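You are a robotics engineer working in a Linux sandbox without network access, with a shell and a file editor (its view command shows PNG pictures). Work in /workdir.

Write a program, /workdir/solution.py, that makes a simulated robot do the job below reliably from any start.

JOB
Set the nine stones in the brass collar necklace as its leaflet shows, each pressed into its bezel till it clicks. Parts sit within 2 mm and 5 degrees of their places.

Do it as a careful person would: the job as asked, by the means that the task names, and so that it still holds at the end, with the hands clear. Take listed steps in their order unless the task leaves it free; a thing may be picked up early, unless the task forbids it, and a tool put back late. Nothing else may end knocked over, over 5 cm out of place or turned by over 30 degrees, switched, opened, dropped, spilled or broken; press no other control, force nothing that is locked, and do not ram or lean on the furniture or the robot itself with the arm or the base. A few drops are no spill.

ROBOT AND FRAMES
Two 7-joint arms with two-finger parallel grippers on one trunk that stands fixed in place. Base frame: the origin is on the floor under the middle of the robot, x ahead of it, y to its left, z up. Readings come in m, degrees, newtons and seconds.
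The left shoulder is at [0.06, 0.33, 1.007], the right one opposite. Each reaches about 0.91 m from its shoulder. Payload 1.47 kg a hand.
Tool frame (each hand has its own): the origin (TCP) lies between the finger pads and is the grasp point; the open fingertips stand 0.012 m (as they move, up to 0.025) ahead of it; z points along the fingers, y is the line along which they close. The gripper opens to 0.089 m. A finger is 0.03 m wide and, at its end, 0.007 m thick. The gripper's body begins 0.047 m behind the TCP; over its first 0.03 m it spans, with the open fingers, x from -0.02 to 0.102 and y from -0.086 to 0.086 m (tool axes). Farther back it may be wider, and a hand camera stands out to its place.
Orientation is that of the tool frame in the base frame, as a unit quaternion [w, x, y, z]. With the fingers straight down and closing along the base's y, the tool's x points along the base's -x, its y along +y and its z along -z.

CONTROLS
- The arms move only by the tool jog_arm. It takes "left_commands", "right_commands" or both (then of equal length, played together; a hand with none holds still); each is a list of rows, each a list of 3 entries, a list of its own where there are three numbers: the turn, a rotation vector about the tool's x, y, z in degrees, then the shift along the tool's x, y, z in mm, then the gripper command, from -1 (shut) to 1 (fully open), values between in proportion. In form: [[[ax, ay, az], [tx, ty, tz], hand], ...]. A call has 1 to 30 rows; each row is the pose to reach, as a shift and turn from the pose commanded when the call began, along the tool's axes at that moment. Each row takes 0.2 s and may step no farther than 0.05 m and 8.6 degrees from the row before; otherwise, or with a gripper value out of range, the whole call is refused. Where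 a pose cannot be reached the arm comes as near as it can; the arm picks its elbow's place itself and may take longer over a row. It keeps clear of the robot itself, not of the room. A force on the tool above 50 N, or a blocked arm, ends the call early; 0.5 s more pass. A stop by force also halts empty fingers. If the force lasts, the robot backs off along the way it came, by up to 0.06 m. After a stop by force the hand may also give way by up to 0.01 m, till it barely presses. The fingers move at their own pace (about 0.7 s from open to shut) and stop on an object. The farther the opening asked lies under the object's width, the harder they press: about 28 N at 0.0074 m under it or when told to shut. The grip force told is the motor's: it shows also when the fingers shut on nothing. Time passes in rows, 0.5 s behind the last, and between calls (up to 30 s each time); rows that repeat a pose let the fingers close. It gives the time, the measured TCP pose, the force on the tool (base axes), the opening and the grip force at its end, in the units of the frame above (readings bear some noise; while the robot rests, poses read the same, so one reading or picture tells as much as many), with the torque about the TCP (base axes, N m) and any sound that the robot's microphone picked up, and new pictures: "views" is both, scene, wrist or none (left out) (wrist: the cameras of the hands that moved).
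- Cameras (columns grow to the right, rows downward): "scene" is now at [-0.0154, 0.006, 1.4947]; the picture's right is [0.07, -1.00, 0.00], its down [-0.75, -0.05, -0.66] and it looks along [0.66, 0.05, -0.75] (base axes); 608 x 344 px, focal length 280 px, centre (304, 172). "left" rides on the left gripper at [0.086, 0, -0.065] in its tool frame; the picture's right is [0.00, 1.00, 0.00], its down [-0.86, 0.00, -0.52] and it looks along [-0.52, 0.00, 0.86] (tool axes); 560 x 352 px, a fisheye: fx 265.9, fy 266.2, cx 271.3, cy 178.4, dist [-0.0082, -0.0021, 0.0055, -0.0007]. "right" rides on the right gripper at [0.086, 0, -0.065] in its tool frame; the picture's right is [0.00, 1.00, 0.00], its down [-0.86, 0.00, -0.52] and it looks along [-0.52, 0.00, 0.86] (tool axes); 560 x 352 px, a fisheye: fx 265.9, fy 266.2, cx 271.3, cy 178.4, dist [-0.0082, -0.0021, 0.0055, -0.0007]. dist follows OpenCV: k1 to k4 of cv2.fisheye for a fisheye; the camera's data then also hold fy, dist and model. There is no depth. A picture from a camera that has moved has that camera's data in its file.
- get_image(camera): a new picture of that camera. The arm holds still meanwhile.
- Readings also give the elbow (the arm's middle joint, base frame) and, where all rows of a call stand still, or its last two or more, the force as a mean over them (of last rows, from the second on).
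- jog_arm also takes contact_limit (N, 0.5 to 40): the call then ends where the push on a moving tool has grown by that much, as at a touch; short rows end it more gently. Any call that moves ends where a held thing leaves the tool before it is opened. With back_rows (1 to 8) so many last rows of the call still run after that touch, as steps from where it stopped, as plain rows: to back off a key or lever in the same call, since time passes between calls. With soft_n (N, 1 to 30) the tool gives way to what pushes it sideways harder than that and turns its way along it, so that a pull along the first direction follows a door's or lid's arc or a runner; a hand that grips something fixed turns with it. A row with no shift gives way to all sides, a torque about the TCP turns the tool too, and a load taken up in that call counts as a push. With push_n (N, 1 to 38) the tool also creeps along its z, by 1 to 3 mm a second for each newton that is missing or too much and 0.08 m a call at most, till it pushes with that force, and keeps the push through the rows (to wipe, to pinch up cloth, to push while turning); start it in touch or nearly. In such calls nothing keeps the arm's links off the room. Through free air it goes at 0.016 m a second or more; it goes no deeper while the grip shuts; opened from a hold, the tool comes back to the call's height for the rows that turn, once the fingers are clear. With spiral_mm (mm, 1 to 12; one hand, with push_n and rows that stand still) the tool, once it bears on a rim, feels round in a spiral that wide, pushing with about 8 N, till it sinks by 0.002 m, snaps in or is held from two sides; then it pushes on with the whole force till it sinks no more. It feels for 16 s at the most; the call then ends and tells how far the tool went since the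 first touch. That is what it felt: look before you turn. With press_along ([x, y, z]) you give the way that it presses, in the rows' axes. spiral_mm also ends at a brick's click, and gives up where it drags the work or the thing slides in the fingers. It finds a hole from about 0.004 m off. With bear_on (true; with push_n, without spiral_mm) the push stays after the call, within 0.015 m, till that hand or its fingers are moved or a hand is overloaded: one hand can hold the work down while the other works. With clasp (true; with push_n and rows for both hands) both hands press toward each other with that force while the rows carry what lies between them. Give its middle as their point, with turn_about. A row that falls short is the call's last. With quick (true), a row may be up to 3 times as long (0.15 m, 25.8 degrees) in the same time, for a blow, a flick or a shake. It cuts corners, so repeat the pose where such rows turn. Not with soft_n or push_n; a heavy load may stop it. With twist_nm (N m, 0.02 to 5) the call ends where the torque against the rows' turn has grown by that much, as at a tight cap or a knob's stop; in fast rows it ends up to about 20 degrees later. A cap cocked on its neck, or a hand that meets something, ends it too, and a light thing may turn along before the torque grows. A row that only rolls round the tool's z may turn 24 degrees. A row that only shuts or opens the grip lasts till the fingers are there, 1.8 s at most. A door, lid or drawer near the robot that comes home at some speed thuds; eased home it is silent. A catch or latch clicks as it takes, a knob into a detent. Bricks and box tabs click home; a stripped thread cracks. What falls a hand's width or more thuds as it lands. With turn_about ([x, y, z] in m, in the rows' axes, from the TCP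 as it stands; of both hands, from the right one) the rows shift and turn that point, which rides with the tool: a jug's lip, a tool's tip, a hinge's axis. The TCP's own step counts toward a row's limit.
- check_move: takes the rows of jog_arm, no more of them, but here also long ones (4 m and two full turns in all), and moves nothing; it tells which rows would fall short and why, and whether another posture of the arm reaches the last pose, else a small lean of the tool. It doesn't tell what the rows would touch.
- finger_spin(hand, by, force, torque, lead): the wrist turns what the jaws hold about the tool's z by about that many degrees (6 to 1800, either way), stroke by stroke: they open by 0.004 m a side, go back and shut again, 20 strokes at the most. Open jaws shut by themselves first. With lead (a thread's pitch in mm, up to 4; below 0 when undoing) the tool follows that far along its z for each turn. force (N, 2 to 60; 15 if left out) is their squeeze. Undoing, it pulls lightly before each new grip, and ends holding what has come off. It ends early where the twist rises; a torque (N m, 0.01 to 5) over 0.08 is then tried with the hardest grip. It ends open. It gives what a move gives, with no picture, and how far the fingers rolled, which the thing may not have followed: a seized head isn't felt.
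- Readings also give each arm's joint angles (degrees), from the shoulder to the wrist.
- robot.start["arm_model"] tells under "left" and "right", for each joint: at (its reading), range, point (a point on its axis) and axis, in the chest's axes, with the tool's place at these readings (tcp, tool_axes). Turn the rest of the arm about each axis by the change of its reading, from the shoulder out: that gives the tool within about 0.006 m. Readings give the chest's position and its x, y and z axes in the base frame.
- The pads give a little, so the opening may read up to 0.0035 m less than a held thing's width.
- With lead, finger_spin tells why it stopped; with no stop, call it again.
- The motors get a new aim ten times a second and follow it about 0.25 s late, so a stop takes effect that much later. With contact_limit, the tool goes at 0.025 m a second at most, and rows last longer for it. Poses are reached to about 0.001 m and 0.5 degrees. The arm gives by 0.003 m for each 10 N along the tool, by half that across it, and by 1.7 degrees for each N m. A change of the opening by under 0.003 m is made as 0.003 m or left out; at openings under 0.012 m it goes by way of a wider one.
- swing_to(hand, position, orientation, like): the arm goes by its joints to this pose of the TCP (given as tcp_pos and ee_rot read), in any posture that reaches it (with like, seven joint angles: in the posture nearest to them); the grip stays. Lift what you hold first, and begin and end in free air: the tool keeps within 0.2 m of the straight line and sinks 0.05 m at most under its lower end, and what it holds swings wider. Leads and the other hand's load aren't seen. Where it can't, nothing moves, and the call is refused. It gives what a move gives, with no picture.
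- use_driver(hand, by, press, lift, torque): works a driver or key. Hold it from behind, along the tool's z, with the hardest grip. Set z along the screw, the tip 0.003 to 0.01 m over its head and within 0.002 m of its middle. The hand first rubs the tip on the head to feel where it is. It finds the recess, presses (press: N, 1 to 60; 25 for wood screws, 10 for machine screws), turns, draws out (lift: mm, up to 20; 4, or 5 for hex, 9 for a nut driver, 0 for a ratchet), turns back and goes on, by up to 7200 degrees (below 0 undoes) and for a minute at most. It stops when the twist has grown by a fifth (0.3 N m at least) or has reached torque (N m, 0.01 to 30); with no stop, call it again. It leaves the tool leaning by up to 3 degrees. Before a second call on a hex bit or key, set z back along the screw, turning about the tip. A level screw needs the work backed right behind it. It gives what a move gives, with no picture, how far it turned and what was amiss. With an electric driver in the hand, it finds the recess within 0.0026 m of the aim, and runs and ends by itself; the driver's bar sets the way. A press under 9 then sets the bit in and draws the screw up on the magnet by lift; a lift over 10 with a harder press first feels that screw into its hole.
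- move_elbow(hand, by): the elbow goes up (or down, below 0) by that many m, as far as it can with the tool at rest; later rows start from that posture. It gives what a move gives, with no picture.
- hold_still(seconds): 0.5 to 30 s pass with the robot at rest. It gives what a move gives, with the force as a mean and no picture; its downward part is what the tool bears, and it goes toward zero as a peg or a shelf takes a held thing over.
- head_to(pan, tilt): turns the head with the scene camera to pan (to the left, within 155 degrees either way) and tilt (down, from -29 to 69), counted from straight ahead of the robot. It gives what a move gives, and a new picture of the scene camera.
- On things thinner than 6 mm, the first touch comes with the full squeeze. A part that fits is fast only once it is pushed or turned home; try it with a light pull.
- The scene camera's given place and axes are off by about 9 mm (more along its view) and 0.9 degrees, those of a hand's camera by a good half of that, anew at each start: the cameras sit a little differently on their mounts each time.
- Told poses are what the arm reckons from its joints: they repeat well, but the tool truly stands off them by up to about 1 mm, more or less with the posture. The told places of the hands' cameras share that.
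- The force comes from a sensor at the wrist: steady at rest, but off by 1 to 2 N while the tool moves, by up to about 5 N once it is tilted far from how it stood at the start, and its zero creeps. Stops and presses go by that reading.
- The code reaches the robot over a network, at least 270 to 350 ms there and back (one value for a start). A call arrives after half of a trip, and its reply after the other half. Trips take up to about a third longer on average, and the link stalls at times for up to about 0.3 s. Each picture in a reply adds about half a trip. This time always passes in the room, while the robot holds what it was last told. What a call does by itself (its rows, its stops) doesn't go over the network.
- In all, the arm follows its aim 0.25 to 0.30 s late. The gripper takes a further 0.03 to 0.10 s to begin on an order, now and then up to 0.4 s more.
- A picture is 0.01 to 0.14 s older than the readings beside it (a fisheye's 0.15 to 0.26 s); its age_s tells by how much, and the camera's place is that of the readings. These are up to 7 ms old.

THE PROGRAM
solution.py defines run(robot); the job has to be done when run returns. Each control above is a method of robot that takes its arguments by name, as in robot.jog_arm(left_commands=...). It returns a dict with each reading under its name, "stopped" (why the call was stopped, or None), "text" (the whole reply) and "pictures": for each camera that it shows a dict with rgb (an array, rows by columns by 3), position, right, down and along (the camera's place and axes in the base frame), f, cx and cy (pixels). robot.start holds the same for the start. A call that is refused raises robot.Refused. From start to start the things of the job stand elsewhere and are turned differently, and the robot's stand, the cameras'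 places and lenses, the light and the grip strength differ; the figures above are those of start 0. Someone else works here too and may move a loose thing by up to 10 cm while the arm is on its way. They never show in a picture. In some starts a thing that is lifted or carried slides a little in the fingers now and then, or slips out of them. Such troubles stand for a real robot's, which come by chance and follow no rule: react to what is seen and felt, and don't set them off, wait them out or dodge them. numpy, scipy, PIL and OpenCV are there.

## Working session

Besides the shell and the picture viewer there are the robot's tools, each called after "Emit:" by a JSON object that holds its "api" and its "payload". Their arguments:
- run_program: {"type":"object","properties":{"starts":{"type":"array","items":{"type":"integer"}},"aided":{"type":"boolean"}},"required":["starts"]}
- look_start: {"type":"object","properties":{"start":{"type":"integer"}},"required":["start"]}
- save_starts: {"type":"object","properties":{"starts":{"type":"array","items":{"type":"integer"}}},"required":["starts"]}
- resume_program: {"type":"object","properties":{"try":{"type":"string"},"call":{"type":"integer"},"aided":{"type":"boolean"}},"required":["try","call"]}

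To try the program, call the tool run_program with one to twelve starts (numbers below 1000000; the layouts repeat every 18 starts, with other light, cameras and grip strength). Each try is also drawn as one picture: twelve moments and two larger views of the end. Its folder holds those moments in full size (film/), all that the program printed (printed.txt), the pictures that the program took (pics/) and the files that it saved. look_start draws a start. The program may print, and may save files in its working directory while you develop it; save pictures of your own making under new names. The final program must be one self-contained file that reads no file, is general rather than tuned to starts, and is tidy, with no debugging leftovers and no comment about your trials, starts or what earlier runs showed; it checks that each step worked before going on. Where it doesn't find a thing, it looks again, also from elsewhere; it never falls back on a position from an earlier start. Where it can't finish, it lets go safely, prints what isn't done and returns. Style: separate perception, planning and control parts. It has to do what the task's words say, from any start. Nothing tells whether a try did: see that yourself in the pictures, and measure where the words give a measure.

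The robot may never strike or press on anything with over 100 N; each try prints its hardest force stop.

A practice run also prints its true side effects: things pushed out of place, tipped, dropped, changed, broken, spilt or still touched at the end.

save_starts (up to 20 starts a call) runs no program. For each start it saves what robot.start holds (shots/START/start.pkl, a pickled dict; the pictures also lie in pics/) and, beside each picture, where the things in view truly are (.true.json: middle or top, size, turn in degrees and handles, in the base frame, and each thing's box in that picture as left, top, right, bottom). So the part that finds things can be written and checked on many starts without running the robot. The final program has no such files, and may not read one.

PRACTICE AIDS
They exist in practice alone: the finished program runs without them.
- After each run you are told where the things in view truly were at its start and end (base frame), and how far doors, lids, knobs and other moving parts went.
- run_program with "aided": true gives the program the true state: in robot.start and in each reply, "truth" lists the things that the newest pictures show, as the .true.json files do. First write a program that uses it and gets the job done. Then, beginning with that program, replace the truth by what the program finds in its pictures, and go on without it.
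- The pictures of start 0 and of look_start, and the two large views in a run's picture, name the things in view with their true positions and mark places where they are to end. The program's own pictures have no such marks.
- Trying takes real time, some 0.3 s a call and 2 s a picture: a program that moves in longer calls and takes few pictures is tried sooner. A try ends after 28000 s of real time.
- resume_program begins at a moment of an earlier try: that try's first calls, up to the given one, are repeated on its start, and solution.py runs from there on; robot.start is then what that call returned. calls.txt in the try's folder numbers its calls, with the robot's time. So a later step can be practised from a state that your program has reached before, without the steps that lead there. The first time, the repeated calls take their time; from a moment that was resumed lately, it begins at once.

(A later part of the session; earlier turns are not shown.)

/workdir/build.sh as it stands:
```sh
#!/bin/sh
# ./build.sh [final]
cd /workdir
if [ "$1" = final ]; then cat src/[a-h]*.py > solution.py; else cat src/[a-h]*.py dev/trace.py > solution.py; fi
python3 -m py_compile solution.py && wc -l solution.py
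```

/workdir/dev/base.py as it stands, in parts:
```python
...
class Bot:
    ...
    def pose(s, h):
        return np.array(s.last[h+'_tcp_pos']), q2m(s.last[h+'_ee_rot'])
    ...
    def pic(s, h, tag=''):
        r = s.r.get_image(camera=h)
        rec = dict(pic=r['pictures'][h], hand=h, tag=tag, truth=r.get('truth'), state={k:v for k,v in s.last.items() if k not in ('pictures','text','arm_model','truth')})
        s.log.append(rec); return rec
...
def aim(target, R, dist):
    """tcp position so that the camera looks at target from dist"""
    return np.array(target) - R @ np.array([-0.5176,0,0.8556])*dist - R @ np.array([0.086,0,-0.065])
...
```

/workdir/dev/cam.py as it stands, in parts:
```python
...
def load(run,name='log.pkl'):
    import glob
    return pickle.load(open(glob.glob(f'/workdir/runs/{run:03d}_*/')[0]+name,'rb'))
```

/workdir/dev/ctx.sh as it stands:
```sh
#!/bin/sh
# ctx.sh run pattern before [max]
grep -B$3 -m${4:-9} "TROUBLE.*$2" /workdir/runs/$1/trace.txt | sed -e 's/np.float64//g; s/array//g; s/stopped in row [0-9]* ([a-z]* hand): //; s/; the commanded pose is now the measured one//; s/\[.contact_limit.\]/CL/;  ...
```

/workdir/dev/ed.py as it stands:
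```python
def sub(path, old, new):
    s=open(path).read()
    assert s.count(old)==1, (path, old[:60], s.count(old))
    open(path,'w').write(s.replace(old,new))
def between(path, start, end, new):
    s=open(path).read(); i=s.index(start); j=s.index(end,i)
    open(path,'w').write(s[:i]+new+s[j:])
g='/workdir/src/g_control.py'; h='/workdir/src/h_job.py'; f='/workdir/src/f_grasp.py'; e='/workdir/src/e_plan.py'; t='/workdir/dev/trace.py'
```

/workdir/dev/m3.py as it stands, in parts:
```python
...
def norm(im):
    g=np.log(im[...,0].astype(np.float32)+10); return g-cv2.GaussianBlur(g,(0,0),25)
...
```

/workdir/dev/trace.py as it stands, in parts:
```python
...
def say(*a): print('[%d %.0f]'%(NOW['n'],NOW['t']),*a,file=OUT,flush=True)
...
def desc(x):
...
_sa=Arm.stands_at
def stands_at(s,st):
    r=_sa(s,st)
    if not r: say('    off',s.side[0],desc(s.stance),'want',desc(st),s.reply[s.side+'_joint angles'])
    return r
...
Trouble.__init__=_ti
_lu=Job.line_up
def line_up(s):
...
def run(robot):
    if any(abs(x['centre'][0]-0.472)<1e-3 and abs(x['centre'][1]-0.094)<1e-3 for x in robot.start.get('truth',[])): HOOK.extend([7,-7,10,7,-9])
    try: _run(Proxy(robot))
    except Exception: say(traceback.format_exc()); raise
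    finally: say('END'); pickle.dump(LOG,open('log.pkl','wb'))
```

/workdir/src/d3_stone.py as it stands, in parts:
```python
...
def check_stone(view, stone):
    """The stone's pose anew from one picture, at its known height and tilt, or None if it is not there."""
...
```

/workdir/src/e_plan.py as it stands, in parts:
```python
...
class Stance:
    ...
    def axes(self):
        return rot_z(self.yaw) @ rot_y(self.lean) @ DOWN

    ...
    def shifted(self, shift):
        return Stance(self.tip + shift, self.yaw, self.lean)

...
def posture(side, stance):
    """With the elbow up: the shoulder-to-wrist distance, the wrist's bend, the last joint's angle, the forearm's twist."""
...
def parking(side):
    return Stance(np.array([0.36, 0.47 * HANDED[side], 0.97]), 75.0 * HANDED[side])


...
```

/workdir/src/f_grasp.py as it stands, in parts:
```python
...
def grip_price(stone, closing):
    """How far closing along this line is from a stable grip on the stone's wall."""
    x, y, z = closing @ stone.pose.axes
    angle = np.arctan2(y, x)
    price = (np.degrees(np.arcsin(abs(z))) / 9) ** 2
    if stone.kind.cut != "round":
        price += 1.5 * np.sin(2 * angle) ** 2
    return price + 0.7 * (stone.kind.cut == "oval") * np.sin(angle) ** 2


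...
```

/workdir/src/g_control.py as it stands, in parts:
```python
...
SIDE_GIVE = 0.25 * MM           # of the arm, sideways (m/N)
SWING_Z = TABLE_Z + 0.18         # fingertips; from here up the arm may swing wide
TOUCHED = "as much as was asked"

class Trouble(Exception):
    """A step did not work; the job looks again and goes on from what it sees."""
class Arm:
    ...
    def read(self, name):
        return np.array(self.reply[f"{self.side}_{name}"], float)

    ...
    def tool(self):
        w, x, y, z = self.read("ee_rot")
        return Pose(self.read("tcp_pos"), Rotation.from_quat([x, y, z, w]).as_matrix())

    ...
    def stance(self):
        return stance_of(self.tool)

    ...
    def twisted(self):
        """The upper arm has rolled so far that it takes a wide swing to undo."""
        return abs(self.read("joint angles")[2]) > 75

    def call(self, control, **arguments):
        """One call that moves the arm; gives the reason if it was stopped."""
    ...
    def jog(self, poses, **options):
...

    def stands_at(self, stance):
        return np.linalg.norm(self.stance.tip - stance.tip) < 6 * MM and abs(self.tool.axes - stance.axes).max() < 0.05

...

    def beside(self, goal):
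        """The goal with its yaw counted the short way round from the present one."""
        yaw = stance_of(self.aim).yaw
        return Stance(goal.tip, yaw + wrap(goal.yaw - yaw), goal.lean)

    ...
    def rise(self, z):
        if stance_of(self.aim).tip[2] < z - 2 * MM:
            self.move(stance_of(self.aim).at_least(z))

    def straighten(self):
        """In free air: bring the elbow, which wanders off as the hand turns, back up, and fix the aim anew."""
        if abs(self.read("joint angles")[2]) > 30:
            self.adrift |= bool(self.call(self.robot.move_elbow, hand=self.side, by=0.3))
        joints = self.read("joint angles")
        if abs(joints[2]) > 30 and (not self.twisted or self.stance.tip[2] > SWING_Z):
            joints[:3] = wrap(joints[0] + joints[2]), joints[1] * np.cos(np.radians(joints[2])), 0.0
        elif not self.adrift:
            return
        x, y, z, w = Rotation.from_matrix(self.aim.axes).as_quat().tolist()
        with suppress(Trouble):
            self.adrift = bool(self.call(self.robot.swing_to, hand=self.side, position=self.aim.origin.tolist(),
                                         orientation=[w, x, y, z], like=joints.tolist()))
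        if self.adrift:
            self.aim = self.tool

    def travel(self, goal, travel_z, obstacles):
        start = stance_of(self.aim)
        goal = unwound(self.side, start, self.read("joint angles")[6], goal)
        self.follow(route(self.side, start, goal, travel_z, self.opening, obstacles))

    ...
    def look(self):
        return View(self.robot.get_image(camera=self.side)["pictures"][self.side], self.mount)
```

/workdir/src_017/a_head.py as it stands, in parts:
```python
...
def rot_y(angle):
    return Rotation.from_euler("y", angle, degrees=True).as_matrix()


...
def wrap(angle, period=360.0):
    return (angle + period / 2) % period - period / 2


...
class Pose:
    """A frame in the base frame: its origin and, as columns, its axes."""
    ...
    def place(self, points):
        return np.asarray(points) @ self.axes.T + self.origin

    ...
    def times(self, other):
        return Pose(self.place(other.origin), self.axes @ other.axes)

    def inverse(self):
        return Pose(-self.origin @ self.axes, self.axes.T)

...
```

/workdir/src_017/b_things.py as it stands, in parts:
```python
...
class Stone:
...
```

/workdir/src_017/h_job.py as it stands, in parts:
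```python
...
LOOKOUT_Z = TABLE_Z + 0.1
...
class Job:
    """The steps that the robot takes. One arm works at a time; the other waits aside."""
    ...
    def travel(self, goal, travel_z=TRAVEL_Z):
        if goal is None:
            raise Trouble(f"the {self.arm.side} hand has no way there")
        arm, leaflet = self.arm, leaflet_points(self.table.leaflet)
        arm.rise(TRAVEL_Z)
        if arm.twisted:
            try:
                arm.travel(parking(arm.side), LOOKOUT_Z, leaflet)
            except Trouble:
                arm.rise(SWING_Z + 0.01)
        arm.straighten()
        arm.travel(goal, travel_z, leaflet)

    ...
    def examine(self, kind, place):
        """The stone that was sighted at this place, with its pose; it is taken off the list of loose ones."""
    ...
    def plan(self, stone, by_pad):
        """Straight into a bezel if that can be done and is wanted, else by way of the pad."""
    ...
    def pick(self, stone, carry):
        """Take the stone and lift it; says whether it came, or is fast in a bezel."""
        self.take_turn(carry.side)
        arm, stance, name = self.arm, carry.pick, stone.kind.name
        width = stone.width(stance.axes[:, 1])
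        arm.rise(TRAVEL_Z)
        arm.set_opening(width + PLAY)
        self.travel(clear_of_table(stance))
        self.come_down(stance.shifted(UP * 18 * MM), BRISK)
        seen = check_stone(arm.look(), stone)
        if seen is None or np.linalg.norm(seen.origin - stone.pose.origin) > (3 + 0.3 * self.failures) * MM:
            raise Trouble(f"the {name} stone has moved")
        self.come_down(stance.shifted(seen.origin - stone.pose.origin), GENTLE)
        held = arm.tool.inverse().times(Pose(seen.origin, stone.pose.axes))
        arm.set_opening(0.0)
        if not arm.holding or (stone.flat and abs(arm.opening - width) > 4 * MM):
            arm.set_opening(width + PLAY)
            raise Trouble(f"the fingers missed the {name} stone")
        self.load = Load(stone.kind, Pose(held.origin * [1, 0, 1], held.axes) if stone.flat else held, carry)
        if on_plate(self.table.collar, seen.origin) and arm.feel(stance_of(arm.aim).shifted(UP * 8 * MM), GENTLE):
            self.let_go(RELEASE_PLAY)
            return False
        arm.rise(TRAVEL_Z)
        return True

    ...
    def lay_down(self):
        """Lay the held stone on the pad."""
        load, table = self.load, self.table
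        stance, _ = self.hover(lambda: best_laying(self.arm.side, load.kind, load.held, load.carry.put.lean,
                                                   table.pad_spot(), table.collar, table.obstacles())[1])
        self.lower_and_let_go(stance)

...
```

```bash
cd /workdir/dev; python3 - <<'EOF'
from ed import *
sub(f,"price = (np.degrees(np.arcsin(abs(z))) / 9) ** 2","price = (np.degrees(np.arcsin(min(abs(z), 1.0))) / 9) ** 2")
sub(g,"SWING_Z = TABLE_Z + 0.18         # fingertips; from here up the arm may swing wide\n",
"SWING_Z = TABLE_Z + 0.125       # fingertips; from here up the hand may sink as it does in a swing\nPARKED_JOINTS = (-25.0, -28.0, 0.0, 139.0, 0.0, 69.0, -130.0)\n")
sub(g,'''        """The upper arm has rolled so far that it takes a wide swing to undo."""
        return abs(self.read("joint angles")[2]) > 75
''','''        """The upper arm has rolled so far, or the wrist has so flipped, that it takes a wide swing to undo."""
        joints = self.read("joint angles")
        return abs(joints[2]) > 75 or abs(joints[4]) > 135 or joints[5] < -10
''')
between(g,'    def stands_at(','    def beside(','''    def stands_at(self, stance, slack):
        return np.linalg.norm(self.stance.tip - stance.tip) < slack and abs(self.tool.axes - stance.axes).max() < 0.05

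    def confirm(self, stance):
        """In free air: see that the hand has come there, and count the next move from where it reads."""
        if not self.stands_at(stance, 6 * MM):
            self.jog([self.aim] * 6)
        if not self.stands_at(stance, 12 * MM):
            self.aim, self.adrift = self.tool, True
            raise Trouble(f"the {self.side} arm fell short")
        self.aim = Pose(self.tool.origin, self.aim.axes)

''')
between(g,'    def straighten(','    def travel(','''    def swing(self, pose, joints):
        """Go to a pose by the joints, in the posture nearest to these; this also fixes the aim anew."""
        x, y, z, w = Rotation.from_matrix(pose.axes).as_quat().tolist()
        with suppress(Trouble):
            self.adrift = bool(self.call(self.robot.swing_to, hand=self.side, position=pose.origin.tolist(),
                                         orientation=[w, x, y, z], like=[float(angle) for angle in joints]))
            self.aim = self.tool if self.adrift else pose

    def untwist(self, obstacles):
        """Go aside, where there is room, and swing into the usual posture."""
        with suppress(Trouble):
            self.travel(parking(self.side), SWING_Z, obstacles)
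        with suppress(Trouble):
            self.rise(parking(self.side).tip[2])
        self.swing(parking(self.side).tool, PARKED_JOINTS)

    def straighten(self):
        """In free air: bring the elbow, which wanders off as the hand turns, back up."""
        if abs(self.read("joint angles")[2]) > 30:
            self.adrift |= bool(self.call(self.robot.move_elbow, hand=self.side, by=0.3))
        if abs(self.read("joint angles")[2]) > 30 and not self.twisted:
            with suppress(Trouble):
                self.rise(SWING_Z)
                turn, lift, roll, *others = self.read("joint angles")
                self.swing(self.aim, [wrap(turn + roll), lift * np.cos(np.radians(roll)), 0.0] + others)
        if self.adrift:
            self.aim = self.tool
            self.swing(self.aim, self.read("joint angles"))

''')
sub(h,'''            try:
                arm.travel(parking(arm.side), LOOKOUT_Z, leaflet)
            except Trouble:
                arm.rise(SWING_Z + 0.01)
''','''            arm.untwist(leaflet)
''')
sub(h,'''        seen = check_stone(arm.look(), stone)
''','''        seen = check_stone(arm.look(), stone) or (stone.pose if self.failures >= 3 else None)
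''')
sub(t,'''def stands_at(s,st):
    r=_sa(s,st)''','''def stands_at(s,st,slack):
    r=_sa(s,st,slack)''')
between(t,'_lu=Job.line_up','''    try: _run(Proxy''','''SPOIL=[]
_wo=Job.work_on; _lp=landing_price
def work_on(s,kind,place):
    global check_stone
    if len(s.table.done) in SPOIL:
        st=s.examine(kind,place)
        if st.pose.tilt>165 or NOW.get('spoils',0)>=4:
            SPOIL.remove(len(s.table.done)); NOW['spoils']=0; say('SPOILED',desc(st))
        else:
            NOW['spoils']=NOW.get('spoils',0)+1
            if st.pose.tilt<50 and not st.flat: m=st
            else:
                m=Stone(kind,Pose(st.pose.origin,st.pose.axes@rot_y(180)))
                m.pose=m.pose.shifted(UP*(st.lowest-m.lowest))
            c=s.plan(m,True); keep=check_stone; check_stone=lambda v,x:x.pose
            try: s.pick(m,c)
            finally: check_stone=keep
            s.load.held=s.arm.tool.inverse().times(Pose(s.arm.tool.place(s.load.held.origin)+st.pose.origin-m.pose.origin,st.pose.axes))
            s.lay_down(); return
    _wo(s,kind,place)
Job.work_on=work_on
_run=run
def run(robot):
    T=[x for x in robot.start.get('truth',[]) if 'setting block' in x['name']]
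    if T and SPOILING:
        k=int(T[0]['centre'][0]*1000); SPOIL.extend([[0,4,7],[1,5,8],[2,3,6],[0,3,8]][k%4])
''')
s=open(t).read().replace("SPOIL=[]\n","SPOIL=[]; SPOILING=True\n"); open(t,'w').write(s)
EOF
cd ..; ./build.sh; python3 -c "import solution"; rm -f trace.txt; sed -n '/def swing/,/def travel/p' src/g_control.py
```

```text
2113 solution.py
    def swing(self, pose, joints):
        """Go to a pose by the joints, in the posture nearest to these; this also fixes the aim anew."""
        x, y, z, w = Rotation.from_matrix(pose.axes).as_quat().tolist()
        with suppress(Trouble):
            self.adrift = bool(self.call(self.robot.swing_to, hand=self.side, position=pose.origin.tolist(),
                                         orientation=[w, x, y, z], like=[float(angle) for angle in joints]))
            self.aim = self.tool if self.adrift else pose

    def untwist(self, obstacles):
        """Go aside, where there is room, and swing into the usual posture."""
        with suppress(Trouble):
            self.travel(parking(self.side), SWING_Z, obstacles)
        with suppress(Trouble):
            self.rise(parking(self.side).tip[2])
        self.swing(parking(self.side).tool, PARKED_JOINTS)

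    def straighten(self):
        """In free air: bring the elbow, which wanders off as the hand turns, back up."""
        if abs(self.read("joint angles")[2]) > 30:
            self.adrift |= bool(self.call(self.robot.move_elbow, hand=self.side, by=0.3))
        if abs(self.read("joint angles")[2]) > 30 and not self.twisted:
            with suppress(Trouble):
                self.rise(SWING_Z)
                turn, lift, roll, *others = self.read("joint angles")
                self.swing(self.aim, [wrap(turn + roll), lift * np.cos(np.radians(roll)), 0.0] + others)
        if self.adrift:
            self.aim = self.tool
            self.swing(self.aim, self.read("joint angles"))

    def travel(self, goal, travel_z, obstacles):
```

Emit:
{"api": "run_program", "payload": {"starts": [14,13,7,16,9,0,6,2], "aided": true}}

```text
start 14: the program ran to its end; ended at 1845 s after 868 calls; force stops 0; side effects: none; picture: runs/019_start14/film.png
truly, at the start (base frame, m): brass collar on its setting block middle [0.585, 0.123, 0.758], turned 160.0 degrees; square red stone middle [0.731, 0.328, 0.747], turned -3.0 degrees; round white stone middle [0.709, -0.086, 0.751], turned 70.0 degrees; oval green stone middle [0.525, -0.131, 0.747], turned -17.0 degrees; round pink stone middle [0.526, 0.408, 0.753], turned -28.0 degrees; large purple stone middle [0.521, 0.322, 0.753], turned -65.0 degrees; round pink stone middle [0.531, -0.194, 0.747], turned 111.0 degrees; oval green stone middle [0.622, 0.408, 0.753], turned 140.0 degrees; round white stone middle [0.639, 0.312, 0.753], turned -76.0 degrees; square red stone middle [0.667, -0.123, 0.753], turned 83.0 degrees; blue stone board middle [0.66, -0.151, 0.743], turned -97.0 degrees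; grey stone board middle [0.6, 0.376, 0.743], turned -93.0 degrees
truly, at the end (base frame, m): brass collar on its setting block middle [0.585, 0.122, 0.758], turned 160.0 degrees; square red stone middle [0.481, 0.121, 0.779], turned -110.0 degrees; round white stone middle [0.5, 0.152, 0.779], turned -91.0 degrees; oval green stone middle [0.661, 0.125, 0.779], turned -21.0 degrees; round pink stone middle [0.564, 0.182, 0.779], turned 17.0 degrees; large purple stone middle [0.605, 0.177, 0.779], turned -20.0 degrees; round pink stone middle [0.64, 0.155, 0.779], turned -171.0 degrees; oval green stone middle [0.529, 0.173, 0.779], turned -20.0 degrees; round white stone middle [0.669, 0.09, 0.779], turned -46.0 degrees; square red stone middle [0.665, 0.055, 0.779], turned 160.0 degrees; grey stone board middle [0.6, 0.376, 0.743], turned -93.0 degrees
Trying again: something is in the way of the fingers.
All nine stones are set.

start 13: the program ran to its end; ended at 2174 s after 1096 calls; force stops 0; side effects: none; picture: runs/019_start13/film.png
truly, at the start (base frame, m): brass collar on its setting block middle [0.569, -0.086, 0.758], turned -98.0 degrees; square red stone middle [0.481, 0.176, 0.753], turned -30.0 degrees; round white stone middle [0.468, -0.303, 0.753], turned 32.0 degrees; oval green stone middle [0.596, -0.324, 0.753], turned -32.0 degrees; round pink stone middle [0.444, 0.231, 0.751], turned 35.0 degrees; large purple stone middle [0.549, 0.101, 0.753], turned -33.0 degrees; round pink stone middle [0.576, -0.266, 0.753], turned -105.0 degrees; oval green stone middle [0.556, 0.178, 0.753], turned 154.0 degrees; round white stone middle [0.602, 0.226, 0.752], turned 95.0 degrees; square red stone middle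 [0.665, -0.355, 0.75], turned 78.0 degrees; grey stone board middle [0.54, 0.157, 0.743], turned -91.0 degrees; blue stone board middle [0.55, -0.32, 0.743], turned -90.0 degrees; necklace leaflet middle [0.799, -0.031, 0.873], turned -86.0 degrees; crank handle middle [0.665, 0.429, 0.759], turned -90.0 degrees; spindle cap middle [0.735, 0.4, 0.747], turned 90.0 degrees
truly, at the end (base frame, m): brass collar on its setting block middle [0.51, -0.087, 0.758], turned -97.0 degrees; square red stone middle [0.557, 0.006, 0.779], turned 83.0 degrees; round white stone middle [0.522, 0.003, 0.779], turned -138.0 degrees; oval green stone middle [0.474, -0.153, 0.779], turned -95.0 degrees; round pink stone middle [0.456, -0.121, 0.779], turned -45.0 degrees; large purple stone middle [0.452, -0.08, 0.779], turned -96.0 degrees; round pink stone middle [0.466, -0.041, 0.779], turned -38.0 degrees; oval green stone middle [0.49, -0.013, 0.779], turned 85.0 degrees; round white stone middle [0.501, -0.176, 0.779], turned 92.0 degrees; square red stone middle [0.535, -0.188, 0.779], turned -6.0 degrees; blue stone board middle [0.55, -0.32, 0.743], turned -90.0 degrees; crank handle middle [0.665, 0.429, 0.759], turned -90.0 degrees; empty yellow core middle [0.735, 0.46, 0.771], turned -90.0 degrees; grey stone board middle [0.54, 0.157, 0.743], turned -91.0 degrees
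Trying again: no pink stone lies where one was seen.
Trying again: the pink stone slipped out of the fingers.
Trying again: the green stone has slid in the fingers.
Trying again: stopped in row 5 (right hand): the held thing left the tool; the commanded pose is now the measured one.
Trying again: stopped in row 7 (right hand): the held thing left the tool; the commanded pose is now the measured one.
Trying again: stopped in row 7 (right hand): the held thing left the tool; the commanded pose is now the measured one.
All nine stones are set.

start 7: the program ran to its end; ended at 2016 s after 984 calls; force stops 0; side effects: none; picture: runs/019_start7/film.png
truly, at the start (base frame, m): brass collar on its setting block middle [0.581, 0.009, 0.758], turned 164.0 degrees; square red stone middle [0.628, 0.228, 0.753], turned 122.0 degrees; round white stone middle [0.627, -0.228, 0.753], turned -131.0 degrees; oval green stone middle [0.515, -0.171, 0.753], turned -110.0 degrees; round pink stone middle [0.666, 0.345, 0.753], turned -86.0 degrees; large purple stone middle [0.507, 0.218, 0.753], turned 124.0 degrees; round pink stone middle [0.536, -0.277, 0.753], turned 90.0 degrees; oval green stone middle [0.612, 0.344, 0.751], turned -12.0 degrees; round white stone middle [0.526, 0.278, 0.753], turned 143.0 degrees; square red stone middle [0.714, -0.154, 0.747], turned 2.0 degrees; grey stone board middle [0.595, 0.27, 0.743], turned -82.0 degrees; blue stone board middle [0.58, -0.216, 0.743], turned -84.0 degrees
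truly, at the end (base frame, m): brass collar on its setting block middle [0.581, 0.009, 0.758], turned 164.0 degrees; square red stone middle [0.477, 0.001, 0.779], turned -106.0 degrees; round white stone middle [0.668, -0.017, 0.779], turned 59.0 degrees; oval green stone middle [0.657, 0.017, 0.779], turned -17.0 degrees; round pink stone middle [0.556, 0.068, 0.779], turned 1.0 degrees; large purple stone middle [0.597, 0.065, 0.779], turned 164.0 degrees; round pink stone middle [0.634, 0.046, 0.779], turned 30.0 degrees; oval green stone middle [0.521, 0.056, 0.779], turned -16.0 degrees; round white stone middle [0.494, 0.032, 0.779], turned -89.0 degrees; square red stone middle [0.666, -0.052, 0.779], turned 74.0 degrees; grey stone board middle [0.595, 0.27, 0.743], turned -82.0 degrees; blue stone board middle [0.58, -0.216, 0.743], turned -84.0 degrees; crank handle middle [0.715, 0.529, 0.759], turned -90.0 degrees
Trying again: stopped in row 7 (left hand): the held thing left the tool; the commanded pose is now the measured one.
Trying again: stopped in row 3 (right hand): the held thing left the tool; the commanded pose is now the measured one.
Trying again: stopped in row 2 (left hand): the held thing left the tool; the commanded pose is now the measured one.
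Trying again: the white stone does not go into its bezel.
Trying again: stopped in row 11 (right hand): the held thing left the tool; the commanded pose is now the measured one.
Trying again: stopped in row 3 (right hand): the held thing left the tool; the commanded pose is now the measured one.
All nine stones are set.

start 16: the program ran to its end; ended at 1581 s after 797 calls; force stops 0; side effects: none; picture: runs/019_start16/film.png
truly, at the start (base frame, m): brass collar on its setting block middle [0.519, -0.076, 0.758], turned -96.0 degrees; square red stone middle [0.546, 0.243, 0.751], turned -110.0 degrees; round white stone middle [0.584, -0.304, 0.753], turned -108.0 degrees; oval green stone middle [0.608, -0.365, 0.747], turned -21.0 degrees; round pink stone middle [0.529, 0.133, 0.753], turned 15.0 degrees; large purple stone middle [0.483, 0.129, 0.753], turned -10.0 degrees; round pink stone middle [0.469, -0.307, 0.753], turned 129.0 degrees; oval green stone middle [0.612, 0.24, 0.751], turned 95.0 degrees; round white stone middle [0.395, 0.122, 0.751], turned -17.0 degrees; square red stone middle [0.44, -0.341, 0.753], turned -80.0 degrees; grey stone board middle [0.504, 0.17, 0.743], turned -87.0 degrees; blue stone board middle [0.481, -0.339, 0.743], turned -107.0 degrees
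truly, at the end (base frame, m): brass collar on its setting block middle [0.519, -0.076, 0.758], turned -96.0 degrees; square red stone middle [0.566, 0.017, 0.779], turned -96.0 degrees; round white stone middle [0.511, -0.166, 0.779], turned -66.0 degrees; oval green stone middle [0.484, -0.143, 0.779], turned -97.0 degrees; round pink stone middle [0.475, -0.03, 0.779], turned 23.0 degrees; large purple stone middle [0.461, -0.07, 0.779], turned -96.0 degrees; round pink stone middle [0.466, -0.111, 0.779], turned 145.0 degrees; oval green stone middle [0.499, -0.003, 0.779], turned 84.0 degrees; round white stone middle [0.531, 0.013, 0.779], turned -67.0 degrees; square red stone middle [0.545, -0.178, 0.779], turned -6.0 degrees; blue stone board middle [0.481, -0.339, 0.743], turned -107.0 degrees; crank handle middle [0.615, 0.429, 0.759], turned -90.0 degrees; empty yellow core middle [0.685, 0.46, 0.771], turned -90.0 degrees; grey stone board middle [0.504, 0.17, 0.743], turned -87.0 degrees; winder base middle [0.665, 0.675, 0.773], turned -90.0 degrees
Trying again: no purple stone lies where one was seen.
All nine stones are set.

start 9: the program ran to its end; ended at 1786 s after 880 calls; force stops 0; side effects: none; picture: runs/019_start9/film.png
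truly, at the start (base frame, m): brass collar on its setting block middle [0.577, 0.126, 0.758], turned -88.0 degrees; square red stone middle [0.493, 0.367, 0.751], turned -137.0 degrees; round white stone middle [0.622, -0.195, 0.75], turned 96.0 degrees; oval green stone middle [0.552, -0.082, 0.753], turned 161.0 degrees; round pink stone middle [0.634, 0.443, 0.75], turned -21.0 degrees; large purple stone middle [0.574, 0.418, 0.753], turned 165.0 degrees; round pink stone middle [0.484, -0.095, 0.752], turned 111.0 degrees; oval green stone middle [0.644, 0.305, 0.753], turned 36.0 degrees; round white stone middle [0.708, 0.344, 0.753], turned 117.0 degrees; square red stone middle [0.55, -0.182, 0.753], turned -63.0 degrees; blue stone board middle [0.595, -0.122, 0.743], turned -88.0 degrees; grey stone board middle [0.606, 0.37, 0.743], turned -92.0 degrees
truly, at the end (base frame, m): brass collar on its setting block middle [0.577, 0.126, 0.758], turned -88.0 degrees; square red stone middle [0.609, 0.225, 0.779], turned 2.0 degrees; round white stone middle [0.575, 0.216, 0.779], turned -75.0 degrees; oval green stone middle [0.552, 0.054, 0.779], turned 91.0 degrees; round pink stone middle [0.529, 0.083, 0.779], turned 172.0 degrees; large purple stone middle [0.519, 0.123, 0.779], turned 92.0 degrees; round pink stone middle [0.526, 0.164, 0.779], turned 169.0 degrees; oval green stone middle [0.546, 0.195, 0.779], turned 92.0 degrees; round white stone middle [0.582, 0.036, 0.779], turned 4.0 degrees; square red stone middle [0.617, 0.03, 0.779], turned 2.0 degrees; grey stone board middle [0.606, 0.37, 0.743], turned -92.0 degrees
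Trying again: no pink stone lies where one was seen.
Trying again: no white stone lies where one was seen.
All nine stones are set.

start 0: the program ran to its end; ended at 1899 s after 963 calls; force stops 0; side effects: none; picture: runs/019_start0/film.png
truly, at the start (base frame, m): brass collar on its setting block middle [0.645, 0.011, 0.758], turned 2.0 degrees; square red stone middle [0.599, 0.209, 0.752], turned -17.0 degrees; round white stone middle [0.605, -0.291, 0.753], turned 168.0 degrees; oval green stone middle [0.621, -0.245, 0.753], turned 3.0 degrees; round pink stone middle [0.684, 0.338, 0.753], turned 43.0 degrees; large purple stone middle [0.537, 0.346, 0.751], turned -102.0 degrees; round pink stone middle [0.617, -0.174, 0.752], turned -165.0 degrees; oval green stone middle [0.751, 0.26, 0.753], turned 51.0 degrees; round white stone middle [0.7, 0.296, 0.753], turned -67.0 degrees; square red stone middle [0.758, -0.195, 0.751], turned 117.0 degrees
truly, at the end (base frame, m): brass collar on its setting block middle [0.646, 0.011, 0.758], turned 2.0 degrees; square red stone middle [0.547, 0.044, 0.779], turned 2.0 degrees; round white stone middle [0.736, 0.016, 0.779], turned -170.0 degrees; oval green stone middle [0.717, -0.015, 0.779], turned 2.0 degrees; round pink stone middle [0.688, -0.037, 0.779], turned 90.0 degrees; large purple stone middle [0.648, -0.047, 0.779], turned -180.0 degrees; round pink stone middle [0.607, -0.04, 0.779], turned 46.0 degrees; oval green stone middle [0.576, -0.02, 0.779], turned 2.0 degrees; round white stone middle [0.555, 0.009, 0.779], turned 22.0 degrees; square red stone middle [0.742, 0.051, 0.779], turned -88.0 degrees; grey stone board middle [0.649, 0.283, 0.743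], turned -85.0 degrees; blue stone board middle [0.655, -0.251, 0.743], turned -100.0 degrees
Trying again: no pink stone lies where one was seen.
Trying again: the green stone has slid in the fingers.
Trying again: no white stone lies where one was seen.
Trying again: no white stone lies where one was seen.
All nine stones are set.

start 6: the program ran to its end; ended at 1797 s after 903 calls; force stops 0; side effects: none; picture: runs/019_start6/film.png
truly, at the start (base frame, m): brass collar on its setting block middle [0.591, -0.077, 0.758], turned 65.0 degrees; square red stone middle [0.612, 0.126, 0.753], turned -180.0 degrees; round white stone middle [0.517, -0.309, 0.752], turned -105.0 degrees; oval green stone middle [0.615, -0.331, 0.753], turned -46.0 degrees; round pink stone middle [0.497, 0.23, 0.753], turned 103.0 degrees; large purple stone middle [0.573, 0.186, 0.753], turned 148.0 degrees; round pink stone middle [0.693, -0.36, 0.753], turned -153.0 degrees; oval green stone middle [0.677, 0.243, 0.751], turned 159.0 degrees; round white stone middle [0.713, 0.185, 0.751], turned -2.0 degrees; square red stone middle [0.564, -0.393, 0.753], turned -152.0 degrees; grey stone board middle [0.6, 0.17, 0.743], turned -90.0 degrees; blue stone board middle [0.624, -0.345, 0.743], turned -96.0 degrees
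truly, at the end (base frame, m): brass collar on its setting block middle [0.59, -0.076, 0.758], turned 65.0 degrees; square red stone middle [0.6, 0.028, 0.779], turned 65.0 degrees; round white stone middle [0.55, -0.157, 0.779], turned -133.0 degrees; oval green stone middle [0.585, -0.152, 0.779], turned 64.0 degrees; round pink stone middle [0.652, -0.06, 0.779], turned -133.0 degrees; large purple stone middle [0.643, -0.101, 0.779], turned -116.0 degrees; round pink stone middle [0.617, -0.134, 0.779], turned -87.0 degrees; square red stone middle [0.515, -0.149, 0.779], turned -115.0 degrees; blue stone board middle [0.624, -0.345, 0.743], turned -96.0 degrees; crank handle middle [0.715, 0.429, 0.759], turned -90.0 degrees
Trying again: the fingers missed the purple stone.
Trying again: the fingers missed the purple stone.
Trying again: no purple stone lies where one was seen.
Trying again: the fingers missed the green stone.
All nine stones are set.

start 2: the program ran to its end; ended at 2271 s after 1107 calls; force stops 2, the hardest at 50 N; side effects: none; picture: runs/019_start2/film.png
truly, at the start (base frame, m): brass collar on its setting block middle [0.589, 0.018, 0.758], turned -92.0 degrees; square red stone middle [0.517, 0.202, 0.75], turned -44.0 degrees; round white stone middle [0.71, -0.295, 0.747], turned -26.0 degrees; oval green stone middle [0.648, -0.233, 0.753], turned 40.0 degrees; round pink stone middle [0.495, 0.305, 0.753], turned -99.0 degrees; large purple stone middle [0.669, 0.311, 0.751], turned 177.0 degrees; round pink stone middle [0.506, -0.219, 0.753], turned 134.0 degrees; oval green stone middle [0.598, 0.281, 0.753], turned 20.0 degrees; round white stone middle [0.49, 0.244, 0.753], turned 80.0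 degrees; square red stone middle [0.642, -0.168, 0.753], turned -143.0 degrees; blue stone board middle [0.574, -0.221, 0.743], turned -95.0 degrees; grey stone board middle [0.556, 0.292, 0.743], turned -73.0 degrees
truly, at the end (base frame, m): brass collar on its setting block middle [0.589, 0.018, 0.758], turned -92.0 degrees; square red stone middle [0.628, 0.115, 0.779], turned -2.0 degrees; round white stone middle [0.593, 0.109, 0.779], turned -91.0 degrees; oval green stone middle [0.559, -0.051, 0.779], turned 89.0 degrees; round pink stone middle [0.541, 0.06, 0.779], turned -113.0 degrees; large purple stone middle [0.531, 0.02, 0.779], turned -92.0 degrees; round pink stone middle [0.538, -0.021, 0.779], turned 170.0 degrees; oval green stone middle [0.563, 0.09, 0.779], turned 88.0 degrees; round white stone middle [0.588, -0.072, 0.779], turned 85.0 degrees; square red stone middle [0.623, -0.081, 0.779], turned -92.0 degrees; grey stone board middle [0.555, 0.292, 0.743], turned -73.0 degrees; blue stone board middle [0.574, -0.221, 0.743], turned -95.0 degrees; crank handle middle [0.715, 0.529, 0.759], turned -90.0 degrees
Trying again: stopped in row 5 (left hand): the held thing left the tool; the commanded pose is now the measured one.
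Trying again: the purple stone has slid in the fingers.
Trying again: stopped in row 2 (right hand): the force on the tool passed its limit at 50 N (the readings are from after the stop); the commanded pose is now the measured one.
Trying again: the pink stone did not come to rest.
Trying again: the green stone has slid in the fingers.
Trying again: no white stone lies where one was seen.
All nine stones are set.
```

```bash
cd /workdir; W=210 dev/ctx.sh 019_start2 "force on the tool" 22; echo; W=210 dev/ctx.sh 019_start2 "did not come to rest" 14; grep -n "passed its limit" runs/019_start2/trace.txt | cut -c1-100
```

```text
[164 327] > press_home (purple, 0)
[165 329] opening 0.0 -> 0.0 S([530.7 19.9 808.4] y178.5 l0.1)
[167 330] collar P([628.1 16.4 770.8] y-91.8 t0.2) 192 moved [ 0. -0.2 -1.2] 0.01
[169 335] jog l CL [530.8 19.6 811.9] F [-0.5, 0.6, 0.4] op 0.0 ['touch']
[170 337] jog l CL [530.8 19.5 811.9] F [-0.5, 0.6, 0.6] op 0.0 ['touch']
[170 337] touch_down [-0.2 0.1 0.8]
[171 339] jog l [] [530.8 19.4 811.8] F [-1.1, 1.4, 4.9] op 0.0 []
[172 341] jog l [] [530.9 19.3 811.7] F [-3.4, 2.8, 10.2] op 0.0 []
[173 343] jog l [] [531. 19.5 811.6] F [-4.8, 3.2, 16.2] op 0.0 []
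[174 345] jog l [] [530.8 19.6 811.5] F [-3.8, 1.9, 20.9] op 0.0 []
[175 347] jog l [] [530.2 20.1 810.3] F [-1.7, 1.0, 25.9] op 0.0 ['heard: snap']
[177 349] > examine (pink, [ 505.5 -220.7 752. ])
[178 354] opening 88.8 -> 88.9 S([ 360. -470.9 970.6] y-74.9 l-0.0)
[179 356] move_elbow r [ 17. -35. -35.] -> [ -6. -30. -16.] 
[185 367] seen (pink[ 505. -219. 752.]0.35)
[185 367] locate pic 53 [(55, 0.57), (110, 0.47), (3, 0.84), (3, 0.83), (3, 0.83), (3, 0.84), (177, 0.72), (176, 0.71), (3, 0.83), (0, 0.81)] TRUE ([0.506, -0.219, 0.753], 134.0, 0)
[185 367] = examine Stone(pink P([ 505.2 -219.4 753.6] y-4.0 t0.0) flat=True low 746.1)
[185 367] = plan Carry(9.8 right S([ 505.1 -219.1 753.1] y106.0 l-24.0) -> S([602.9 17.6 782.1] y-60.0 l60.0) pad)
[185 367] > pick (Stone(pink P([ 505.2 -219.4 753.6] y-4.0 t180.0) flat=False low 746.1), Carry(9.8 right S([ 505.1 -219.1 753.1] y106.0 l-24.0) -> S([602.9 17.6 782.1] y-60.0 l60.0) pad))
[187 374] opening 32.4 -> 32.8 S([ 404.7 -264.8 808.4] y144.0 l-0.2)
[192 386] opening 0.0 -> 18.7 S([ 506.5 -219.4 754.7] y106.1 l-24.0)
[193 387] jog r [] [ 510.4 -229.7 780.7] F [0.2, -1.4, 4.1] op 0.0 ['the force on the tool passed its limit at 50 N (the readings are from after the stop)']
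[193 387] !! TROUBLE the force on the tool passed its limit at 50 N (the readings are from after the stop)

[216 430] locate pic 61 [(58, 0.44), (120, 0.6), (4, 0.75), (3, 0.76), (3, 0.72), (3, 0.76), (177, 0.69), (177, 0.69), (4, 0.76), (0, 0.73)] TRUE ([0.495, 0.305, 0.753], -99.0, 0)
[216 430] = examine Stone(pink P([494.9 304.2 752.9] y-2.6 t0.0) flat=True low 745.4)
[216 430] = plan Carry(10.3 left S([493.7 305.3 754.5] y137.4 l-30.0) -> S([603.9 18.2 782.5] y60.0 l54.0) pad)
[216 430] > pick (Stone(pink P([494.9 304.2 752.9] y-2.6 t180.0) flat=False low 745.4), Carry(10.3 left S([493.7 305.3 754.5] y137.4 l-30.0) -> S([603.9 18.2 782.5] y60.0 l54.0) pad))
[218 438] opening 32.4 -> 32.8 S([462.7 199. 807.9] y-168.1 l0.3)
[223 450] jog l [] [504.4 294.9 779.6] F [1.0, -0.6, 5.1] op 0.0209 ['the force on the tool passed its limit at 50 N (the readings are from after the stop)']
[223 450] opening 0.0 -> 20.9 S([495.4 303.4 757.9] y137.3 l-29.7)
[224 452] = pick True
[224 452] > lay_down ()
[225 453] swing_to l [-2. 26. 16.] -> [-2. 27. 16.] 
[227 457] collar P([628.4 16.6 771.5] y-91.8 t0.2) 143 moved [ 0.4 0.7 -0.5] -0.02
[229 464] jog l CL [614.3 35.1 796.5] F [-0.3, 0.4, 0.6] op 0.0 ['touch']
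[230 465] jog l CL [614.3 35.2 796.5] F [-0.3, 0.4, 0.5] op 0.0 ['touch']
[230 465] touch_down [-0.2 0.1 -0.7]
[230 465] !! TROUBLE the pink stone did not come to rest
137:[193 387]     jog r [] [ 510.4 -229.7  780.7] F [0.2, -1.4, 4.1] op 0.0 ['stopped in row 2 (righ
138:[193 387] !! TROUBLE stopped in row 2 (right hand): the force on the tool passed its limit at 50
157:[223 450]     jog l [] [504.4 294.9 779.6] F [1.0, -0.6, 5.1] op 0.0209 ['stopped in row 1 (left
```

```bash
cd /workdir; cat > dev/seq.py <<'EOF'
import sys,re,glob
for d in sorted(sum([glob.glob('/workdir/runs/%s_start*'%a) for a in sys.argv[1:]],[])):
    out=d.split('/')[-1]+':'; last=None; tt='?'
    for l in open(d+'/trace.txt'):
        m=re.search(r'locate pic.*TRUE (?:None|\(\[.*\], [-\d.]+, (\d+)\))',l)
        if m: tt=m.group(1)
        m=re.search(r'= examine Stone\((\w+) P\(\[.*?\] y\S+ t([\d.]+)',l)
        if m:
            if m.group(1)!=last: out+='\n   '+m.group(1); last=m.group(1)
            t=round(float(m.group(2))); out+=' %d'%t+('' if tt and abs(int(tt)-t)<13 else '(true %s)'%tt)
        m=re.search(r'= plan Carry\(([\d.]+) (\w).* l([-\d]+).0\) -> .* l([-\d]+).0\) (\w)',l)
        if m and (m.group(5)=='p'): out+='[%s%s>%s]'%m.group(2,3,4)
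        if 'SPOILED' in l: out+='*'
        if '= insert' in l: out+=' ok;'
        m=re.search(r'TROUBLE (.*)',l)
        if m:
            s=m.group(1); out+=' !'+next((v for k,v in (('held thing','drop'),('slipped','drop'),('slid','slid'),('no ','none'),('missed','miss'),('limit at','FORCE'),('has moved','moved'),('fell short','short')) if k in s),s[:30])
    print(out)
EOF
python3 dev/seq.py 019
```

```text
019_start0:
   purple 19[l0>18] 0 ok;
   pink 29[r0>-24] 0[r-30>54] !none 176* 177[r-24>60] 0 ok; 90[l-12>54] 0 ok;
   green 0 !slid 0 ok; 0 ok; !none !none
   white 0[r-30>54] 0[l-18>66] 90[l-12>48] 165[l0>-12] 178* 179[l-18>66] 90[l-6>60] 0 ok; 179[l-18>66] 90[l-12>54] 0 ok;
   red 17[r0>-18] 31[l0>-30] 0 ok; 0[l-18>66] 90[l-6>60] 159[l6>-12] 179* 179[l-18>66] 90[l-6>60] 0 ok;
019_start13:
   purple 0 ok;
   pink 0[r-24>60] !none 178* 179[r-24>60] 22[l0>18] 0 !drop !drop 164[r-18>54] 90[r-12>54] 0 ok; 0
   green 0 ok; 0 !slid 0 ok;
   white 0[r-24>60] 31[l0>30] 0[r-18>66] !drop 177* 177[r-24>60] !drop 17(true 163)[r-6>12] 177[r-24>60] 90[r-12>54] 0 ok; 90[r-12>54] 0 ok;
   red 25[r0>24] 0 ok; 0[r-24>60] 89[r-6>54] 160[r6>-12] !drop 159[r-6>12] 179* 179[r-24>60] 91[r-6>54] 0 ok;
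019_start14:
   purple 0 ok;
   pink 0[r-24>60] !something is in the way of the 0[l-18>66] 91[l-12>54] 162[l-6>12] 178* 177[l-18>66] 90[l-12>48] 0 ok; 0 ok;
   green 0 ok; 158[r0>66] 90[l-6>54] 0 ok;
   white 29[r0>24] 0[l-18>66] 91[l-12>48] 166* 165[l-12>60] 88[l-12>54] 0 ok; 0 ok;
   red 22(true 160)[l0>18] 177[l-18>66] 90[l-6>60] 0 ok; 0[r-18>66] 88[l-6>60] 179* 179[l-18>66] 91[l-6>60] 0 ok;
019_start16:
   purple 0[l-30>54] !none 179* 179[r-30>54] 89[r-18>48] 0 ok;
   pink 0 ok; 0 ok;
   green 21[l0>18] 160[r0>-18] 178* 176[r-24>60] 90[r36>-18] 0 ok; 0 ok;
   white 26[l0>-24] 0 ok; 0 ok;
   red 0 ok; 27[l0>-24] 0[r-24>60] 92[r-6>48] 163[r6>-12] 179* 179[r-24>60] 91[r-6>48] 0 ok;
019_start2:
   purple 17[l0>18] !drop 180[l-24>60] 89[l-18>48] 0 !slid !drop 0 ok;
   pink 0[r-24>60] !FORCE !drop 0[l-30>54] !the pink stone did not come to 0[r-24>60] 178* 178[r-24>60] 164[r-18>54] 90[r-12>48] 0 ok; 0 ok;
   green 0 !slid 0 ok; 0 ok;
   white 0[r-24>60] 0[l-30>54] !none 165[l0>-12] 1(true 180)[l0>0] 179* 179[l-30>54] 90[l-12>54] 0 ok; 180[l-24>60] 91[l-12>54] 0 ok;
   red 0 ok; 19[l0>18] 0[l-24>60] 88[l-6>54] 158[l-6>12] 179* 179[l-24>60] 90[l-6>54] 0 ok;
019_start6:
   purple 0[l-30>54] !miss 0[r-24>66] !miss 0[r-30>60] !none 90[r-18>48] 179* 180[r-18>66] 91[r-18>48] 0 ok;
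   pink 0 ok; 0 ok;
   green 0[r-18>66] 20[l0>-18] 0[l-24>60] !miss 113[r-6>42] 165* 165[r-18>54] 90[r36>-18] 0 ok; 0 ok;
   white 32[r0>-30] 21[l0>18] 0 ok; 0 ok;
   red 0 ok; 0[l-24>60] 91[r-6>60] 161[r-6>12] 179* 179[r-18>66] 89[r-6>60] 0 ok;
019_start7:
   purple 0 ok;
   pink 0[r-18>66] 90[r-12>48] 179* 180[r-18>66] 90[r-12>48] 0 ok; 0 ok;
   green 0 ok; 23[l0>18] 0 !drop 0 ok;
   white 0[r-18>66] !drop 0[l-18>66] !drop 0[r-18>66] 92[r-12>48] 165* 164[r-12>60] 90[r-12>54] 0 ok; 0 !the white stone does not go in 0 ok;
   red 0 ok; 0[r-18>66] 89[r-6>54] 160[r6>-12] 179* 180[r-18>66] 91[r-6>54] 0 !drop 0 !drop 0 ok;
019_start9:
   purple 0 ok;
   pink 19[l0>-18] 0[l-30>54] !none 177* 177[l-24>60] 34[r0>-30] 0 ok; 90[l-12>54] 0 ok;
   green 0 ok; 0 ok;
   white 18[r0>-18] 0[l-24>60] !none 165* 165[l-18>54] 0 ok; 90[l-12>54] 0 ok;
   red 0 ok; 23[l0>-18] 0[l-24>60] 89[l-6>54] 160[l-6>12] 179* 178[l-24>60] 177[l-24>60] 89[l-6>54] 0 ok;
```

```bash
cd /workdir; W=230 dev/ctx.sh 019_start0 "no white" 6; echo; W=200 dev/ctx.sh 019_start7 "does not go" 62 | grep -v "jog"
```

```text
[408 788] jog r [] [719.2 -5.8 812.8] F [-5.8, -1.3, 24.3] op 0.0 ['heard: snap']
[410 790] > examine (white, [777.9 -60.9 779.5])
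[411 793] opening 88.8 -> 88.8 S([720.8 -0.4 807.3] y71.5 l-12.3)
[417 804] collar P([644.8 50.3 771.8] y2.2 t0.2) 160 moved [ 0.8 -1.2 -0.2] -0.02
[417 804] seen ()
[417 804] locate pic 103 [(96, 0.23), (83, 0.14), (4, 0.12), (29, 0.11), (28, 0.16), (42, 0.13), (137, 0.17), (127, 0.15), (4, 0.15)] TRUE ([0.605, -0.291, 0.753], 168.0, 0)
[417 804] !! TROUBLE no white stone lies where one was seen
--
[427 819] seen (white[778. -61. 780.]0.50, red[ 756. -195. 752.]0.44, white[ 605. -291. 752.]0.38)
[427 819] > examine (white, [777.8 -60.7 779.5])
[427 819] opening 88.8 -> 88.8 S([526.7 -22.5 972.9] y-30.0 l9.7)
[433 831] collar P([644.7 50.5 771.4] y2.1 t0.1) 155 moved [ 0.7 0.3 -0.6] -0.03
[433 831] seen ()
[433 831] locate pic 110 [(88, 0.17), (76, 0.21), (8, 0.2), (23, 0.18), (13, 0.2), (30, 0.19), (156, 0.2), (171, 0.2), (4, 0.19)] TRUE ([0.605, -0.291, 0.753], 168.0, 0)
[433 831] !! TROUBLE no white stone lies where one was seen

[602 1256] > pick (Stone(white P([524. 281.6 753.2] y-2.2 t0.0) flat=True low 745.7), Carry(0.0 left S([524. 281.6 749.7] y72.8 l0.0) -> S([493.8 32. 776.4] y29.1 l0.0) bezel))
[604 1260] opening 32.3 -> 31.9 S([424.1 239.7 808.1] y144.0 l0.1)
[607 1266] check pic 144 (([ 0.2, -0.5, 0. ]), (0.0)) [0.76, 0.76]
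[609 1273] opening 0.0 -> 21.6 S([524.9 281.3 749.5] y72.8 l0.3)
[610 1274] = pick True
[610 1274] > insert ()
[612 1277] collar P([570.3 -29.2 771. ] y-195.8 t0.1) 92 moved [ 0.6 0. -1. ] 0.07
[612 1277] check pic 145 (([-0.6, -0.5, -0. ]), (-0.0)) [0.51, 0.49]
[612 1277] = line_up (S([494.5 32.6 774.7] y29.1 l0.0), 67)
[615 1284] touch_down [-0.8 -0.1 2.6]
[619 1292] touch_down [ 0.5 -0.2 2.7]
[623 1298] touch_down [0.2 0.1 5.8]
[627 1306] touch_down [ 0.1 -1.3 2.8]
[631 1313] touch_down [-0.6 -0. 5. ]
[635 1320] touch_down [ 0.1 -0.6 5.4]
[639 1326] touch_down [ 0.2 -0.3 5.7]
[639 1326] > find_collar ()
[642 1330] collar P([570.6 -28.7 771.2] y-195.9 t0.1) 124 moved [ 0.3 0.5 -0.8] -0.04
[642 1330] collar P([570.6 -28.7 771.2] y-195.9 t0.1) 124 moved [ 1.5 2.2 -0.8] 0.12
[644 1333] collar P([570.5 -29. 771. ] y-195.9 t0.1) 93 moved [-0.1 -0.3 -1. ] 0.01
[644 1333] check pic 147 (([-0.9, -0.8, -0. ]), (0.0)) [0.44, 0.51]
[644 1333] = line_up (S([494.8 33.3 774.8] y29.1 l0.0), 67)
[648 1342] touch_down [-1. -0.4 2.6]
[652 1349] touch_down [-0.1 -0.9 2.5]
[656 1356] touch_down [-0.4 -0.4 5.7]
[660 1364] touch_down [-0.6 -1.2 2.8]
[665 1372] touch_down [ 0.2 -0. 5.6]
[669 1380] touch_down [-0.4 0. 2.5]
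[673 1387] touch_down [ 0.2 -0.5 5.8]
[673 1387] > find_collar ()
[676 1390] collar P([570.9 -28.5 771.5] y-195.9 t0.1) 127 moved [ 0.4 0.4 -0.5] -0.07
[676 1390] collar P([570.9 -28.5 771.5] y-195.9 t0.1) 127 moved [ 1.7 2.4 -0.5] 0.06
[676 1390] !! TROUBLE the white stone does not go into its bezel
```

```bash
cd /workdir; cat > dev/r6.py <<'EOF'
import sys,re,glob,numpy as np
np.set_printoptions(precision=2,suppress=True,linewidth=170)
R=[];P=[]
for d in sorted(sum([glob.glob('/workdir/runs/%s_start*'%a) for a in sys.argv[1:]],[])):
    mode=None
    for l in open(d+'/trace.txt'):
        m=re.search(r'collar P\(\[\s*\S+\s+\S+\s+([\d.]+)\s*\] \S+ \S+ (\d+)',l)
        if m and int(m.group(2))>=45: cz=float(m.group(1))
        m=re.search(r'> pick \(Stone.*?low ([\d.]+)',l)
        if m: low=float(m.group(1)); dl=min((low-x for x in (740,746,770.5)),key=abs)
        if '> insert' in l: mode='i'; H=[]
        if '> press_home' in l: mode='p'
        if '> lay_down' in l or 'TROUBLE' in l: mode=None
        m=re.search(r'touch_down \[\s*\S+\s+\S+\s+([-\d.]+)\s*\]',l)
        if m and mode=='i': H.append((float(m.group(1)),cz-772,dl))
        if m and mode=='p': P.append((float(m.group(1)),cz-772))
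        if '= insert' in l and H: R.append(H[-1]+(len(H),max(h[0] for h in H)))
R=np.array(R);P=np.array(P); R0=R[R[:,0]>-1]
print(len(R),'in bezel: raw',R0[:,0].mean(),R0[:,0].std(),'corr',np.linalg.lstsq(np.c_[R0[:,1:3],np.ones(len(R0))],R0[:,0],rcond=None)[0])
for a,b in ((0,0),(1,0),(0,1),(1,1),(.5,.5),(.7,.5)):
    h=R0[:,0]+a*R0[:,1]-b*R0[:,2]; print(a,b,h.mean().round(2),h.std().round(2),np.percentile(h,[0,1,5,50,95,99,100]))
print('collar z',R[:,1].mean(),R[:,1].std(),'low',R[:,2].mean(),R[:,2].std())
print(R[R[:,3]>1])
for a in (0,.5,1):
    h=P[:,0]+a*P[:,1]; print('press',a,h.mean().round(2),h.std().round(2),np.percentile(h,[0,1,5,50,95,99,100]))
EOF
python3 dev/r6.py 017 019
```

```text
158 in bezel: raw 1.2784810126582282 0.4336103617788815 corr [-0.49  0.16  1.17]
0 0 1.28 0.43 [-0.1   0.4   0.6   1.3   2.2   2.34  2.4 ]
1 0 0.99 0.44 [-0.1   0.06  0.38  0.9   1.9   2.14  2.2 ]
0 1 1.53 0.65 [-3.7   0.26  0.68  1.6   2.32  2.87  3.3 ]
1 1 1.24 0.62 [-4.1   0.1   0.68  1.2   2.    2.64  2.8 ]
0.5 0.5 1.26 0.44 [-1.1   0.19  0.69  1.25  1.96  2.41  2.6 ]
0.7 0.5 1.2 0.44 [-1.18  0.14  0.66  1.19  1.89  2.35  2.54]
collar z -0.2917721518987336 0.310158226233695 low -0.2487341772151946 0.5629642772321483
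[[ 0.7  0.5 -0.1  3.   3.5]
 [ 0.8 -0.2 -0.4  2.   3.3]
 [ 2.4 -0.2  0.   2.   2.7]
 [ 2.2 -0.3  0.2  8.   5.4]
 [ 1.9 -0.4  5.6  8.   4.1]
 [ 1.5 -0.4  0.3  2.   3.2]
 [ 1.3  0.1  0.1  2.   2.8]
 [ 1.4 -0.2 -0.4  2.  15.8]
 [ 1.4 -0.6 -0.7  5.   4.2]
 [ 2.3 -0.6 -1.   3.   4.4]
 [ 2.4 -0.3 -0.7  4.   5. ]]
press 0 -0.37 0.43 [-1.5  -1.4  -1.1  -0.4   0.3   0.68  0.9 ]
press 0.5 -0.53 0.36 [-1.6  -1.46 -1.15 -0.55  0.06  0.2   0.5 ]
press 1 -0.68 0.36 [-1.7  -1.58 -1.3  -0.7  -0.1   0.2   0.2 ]
```

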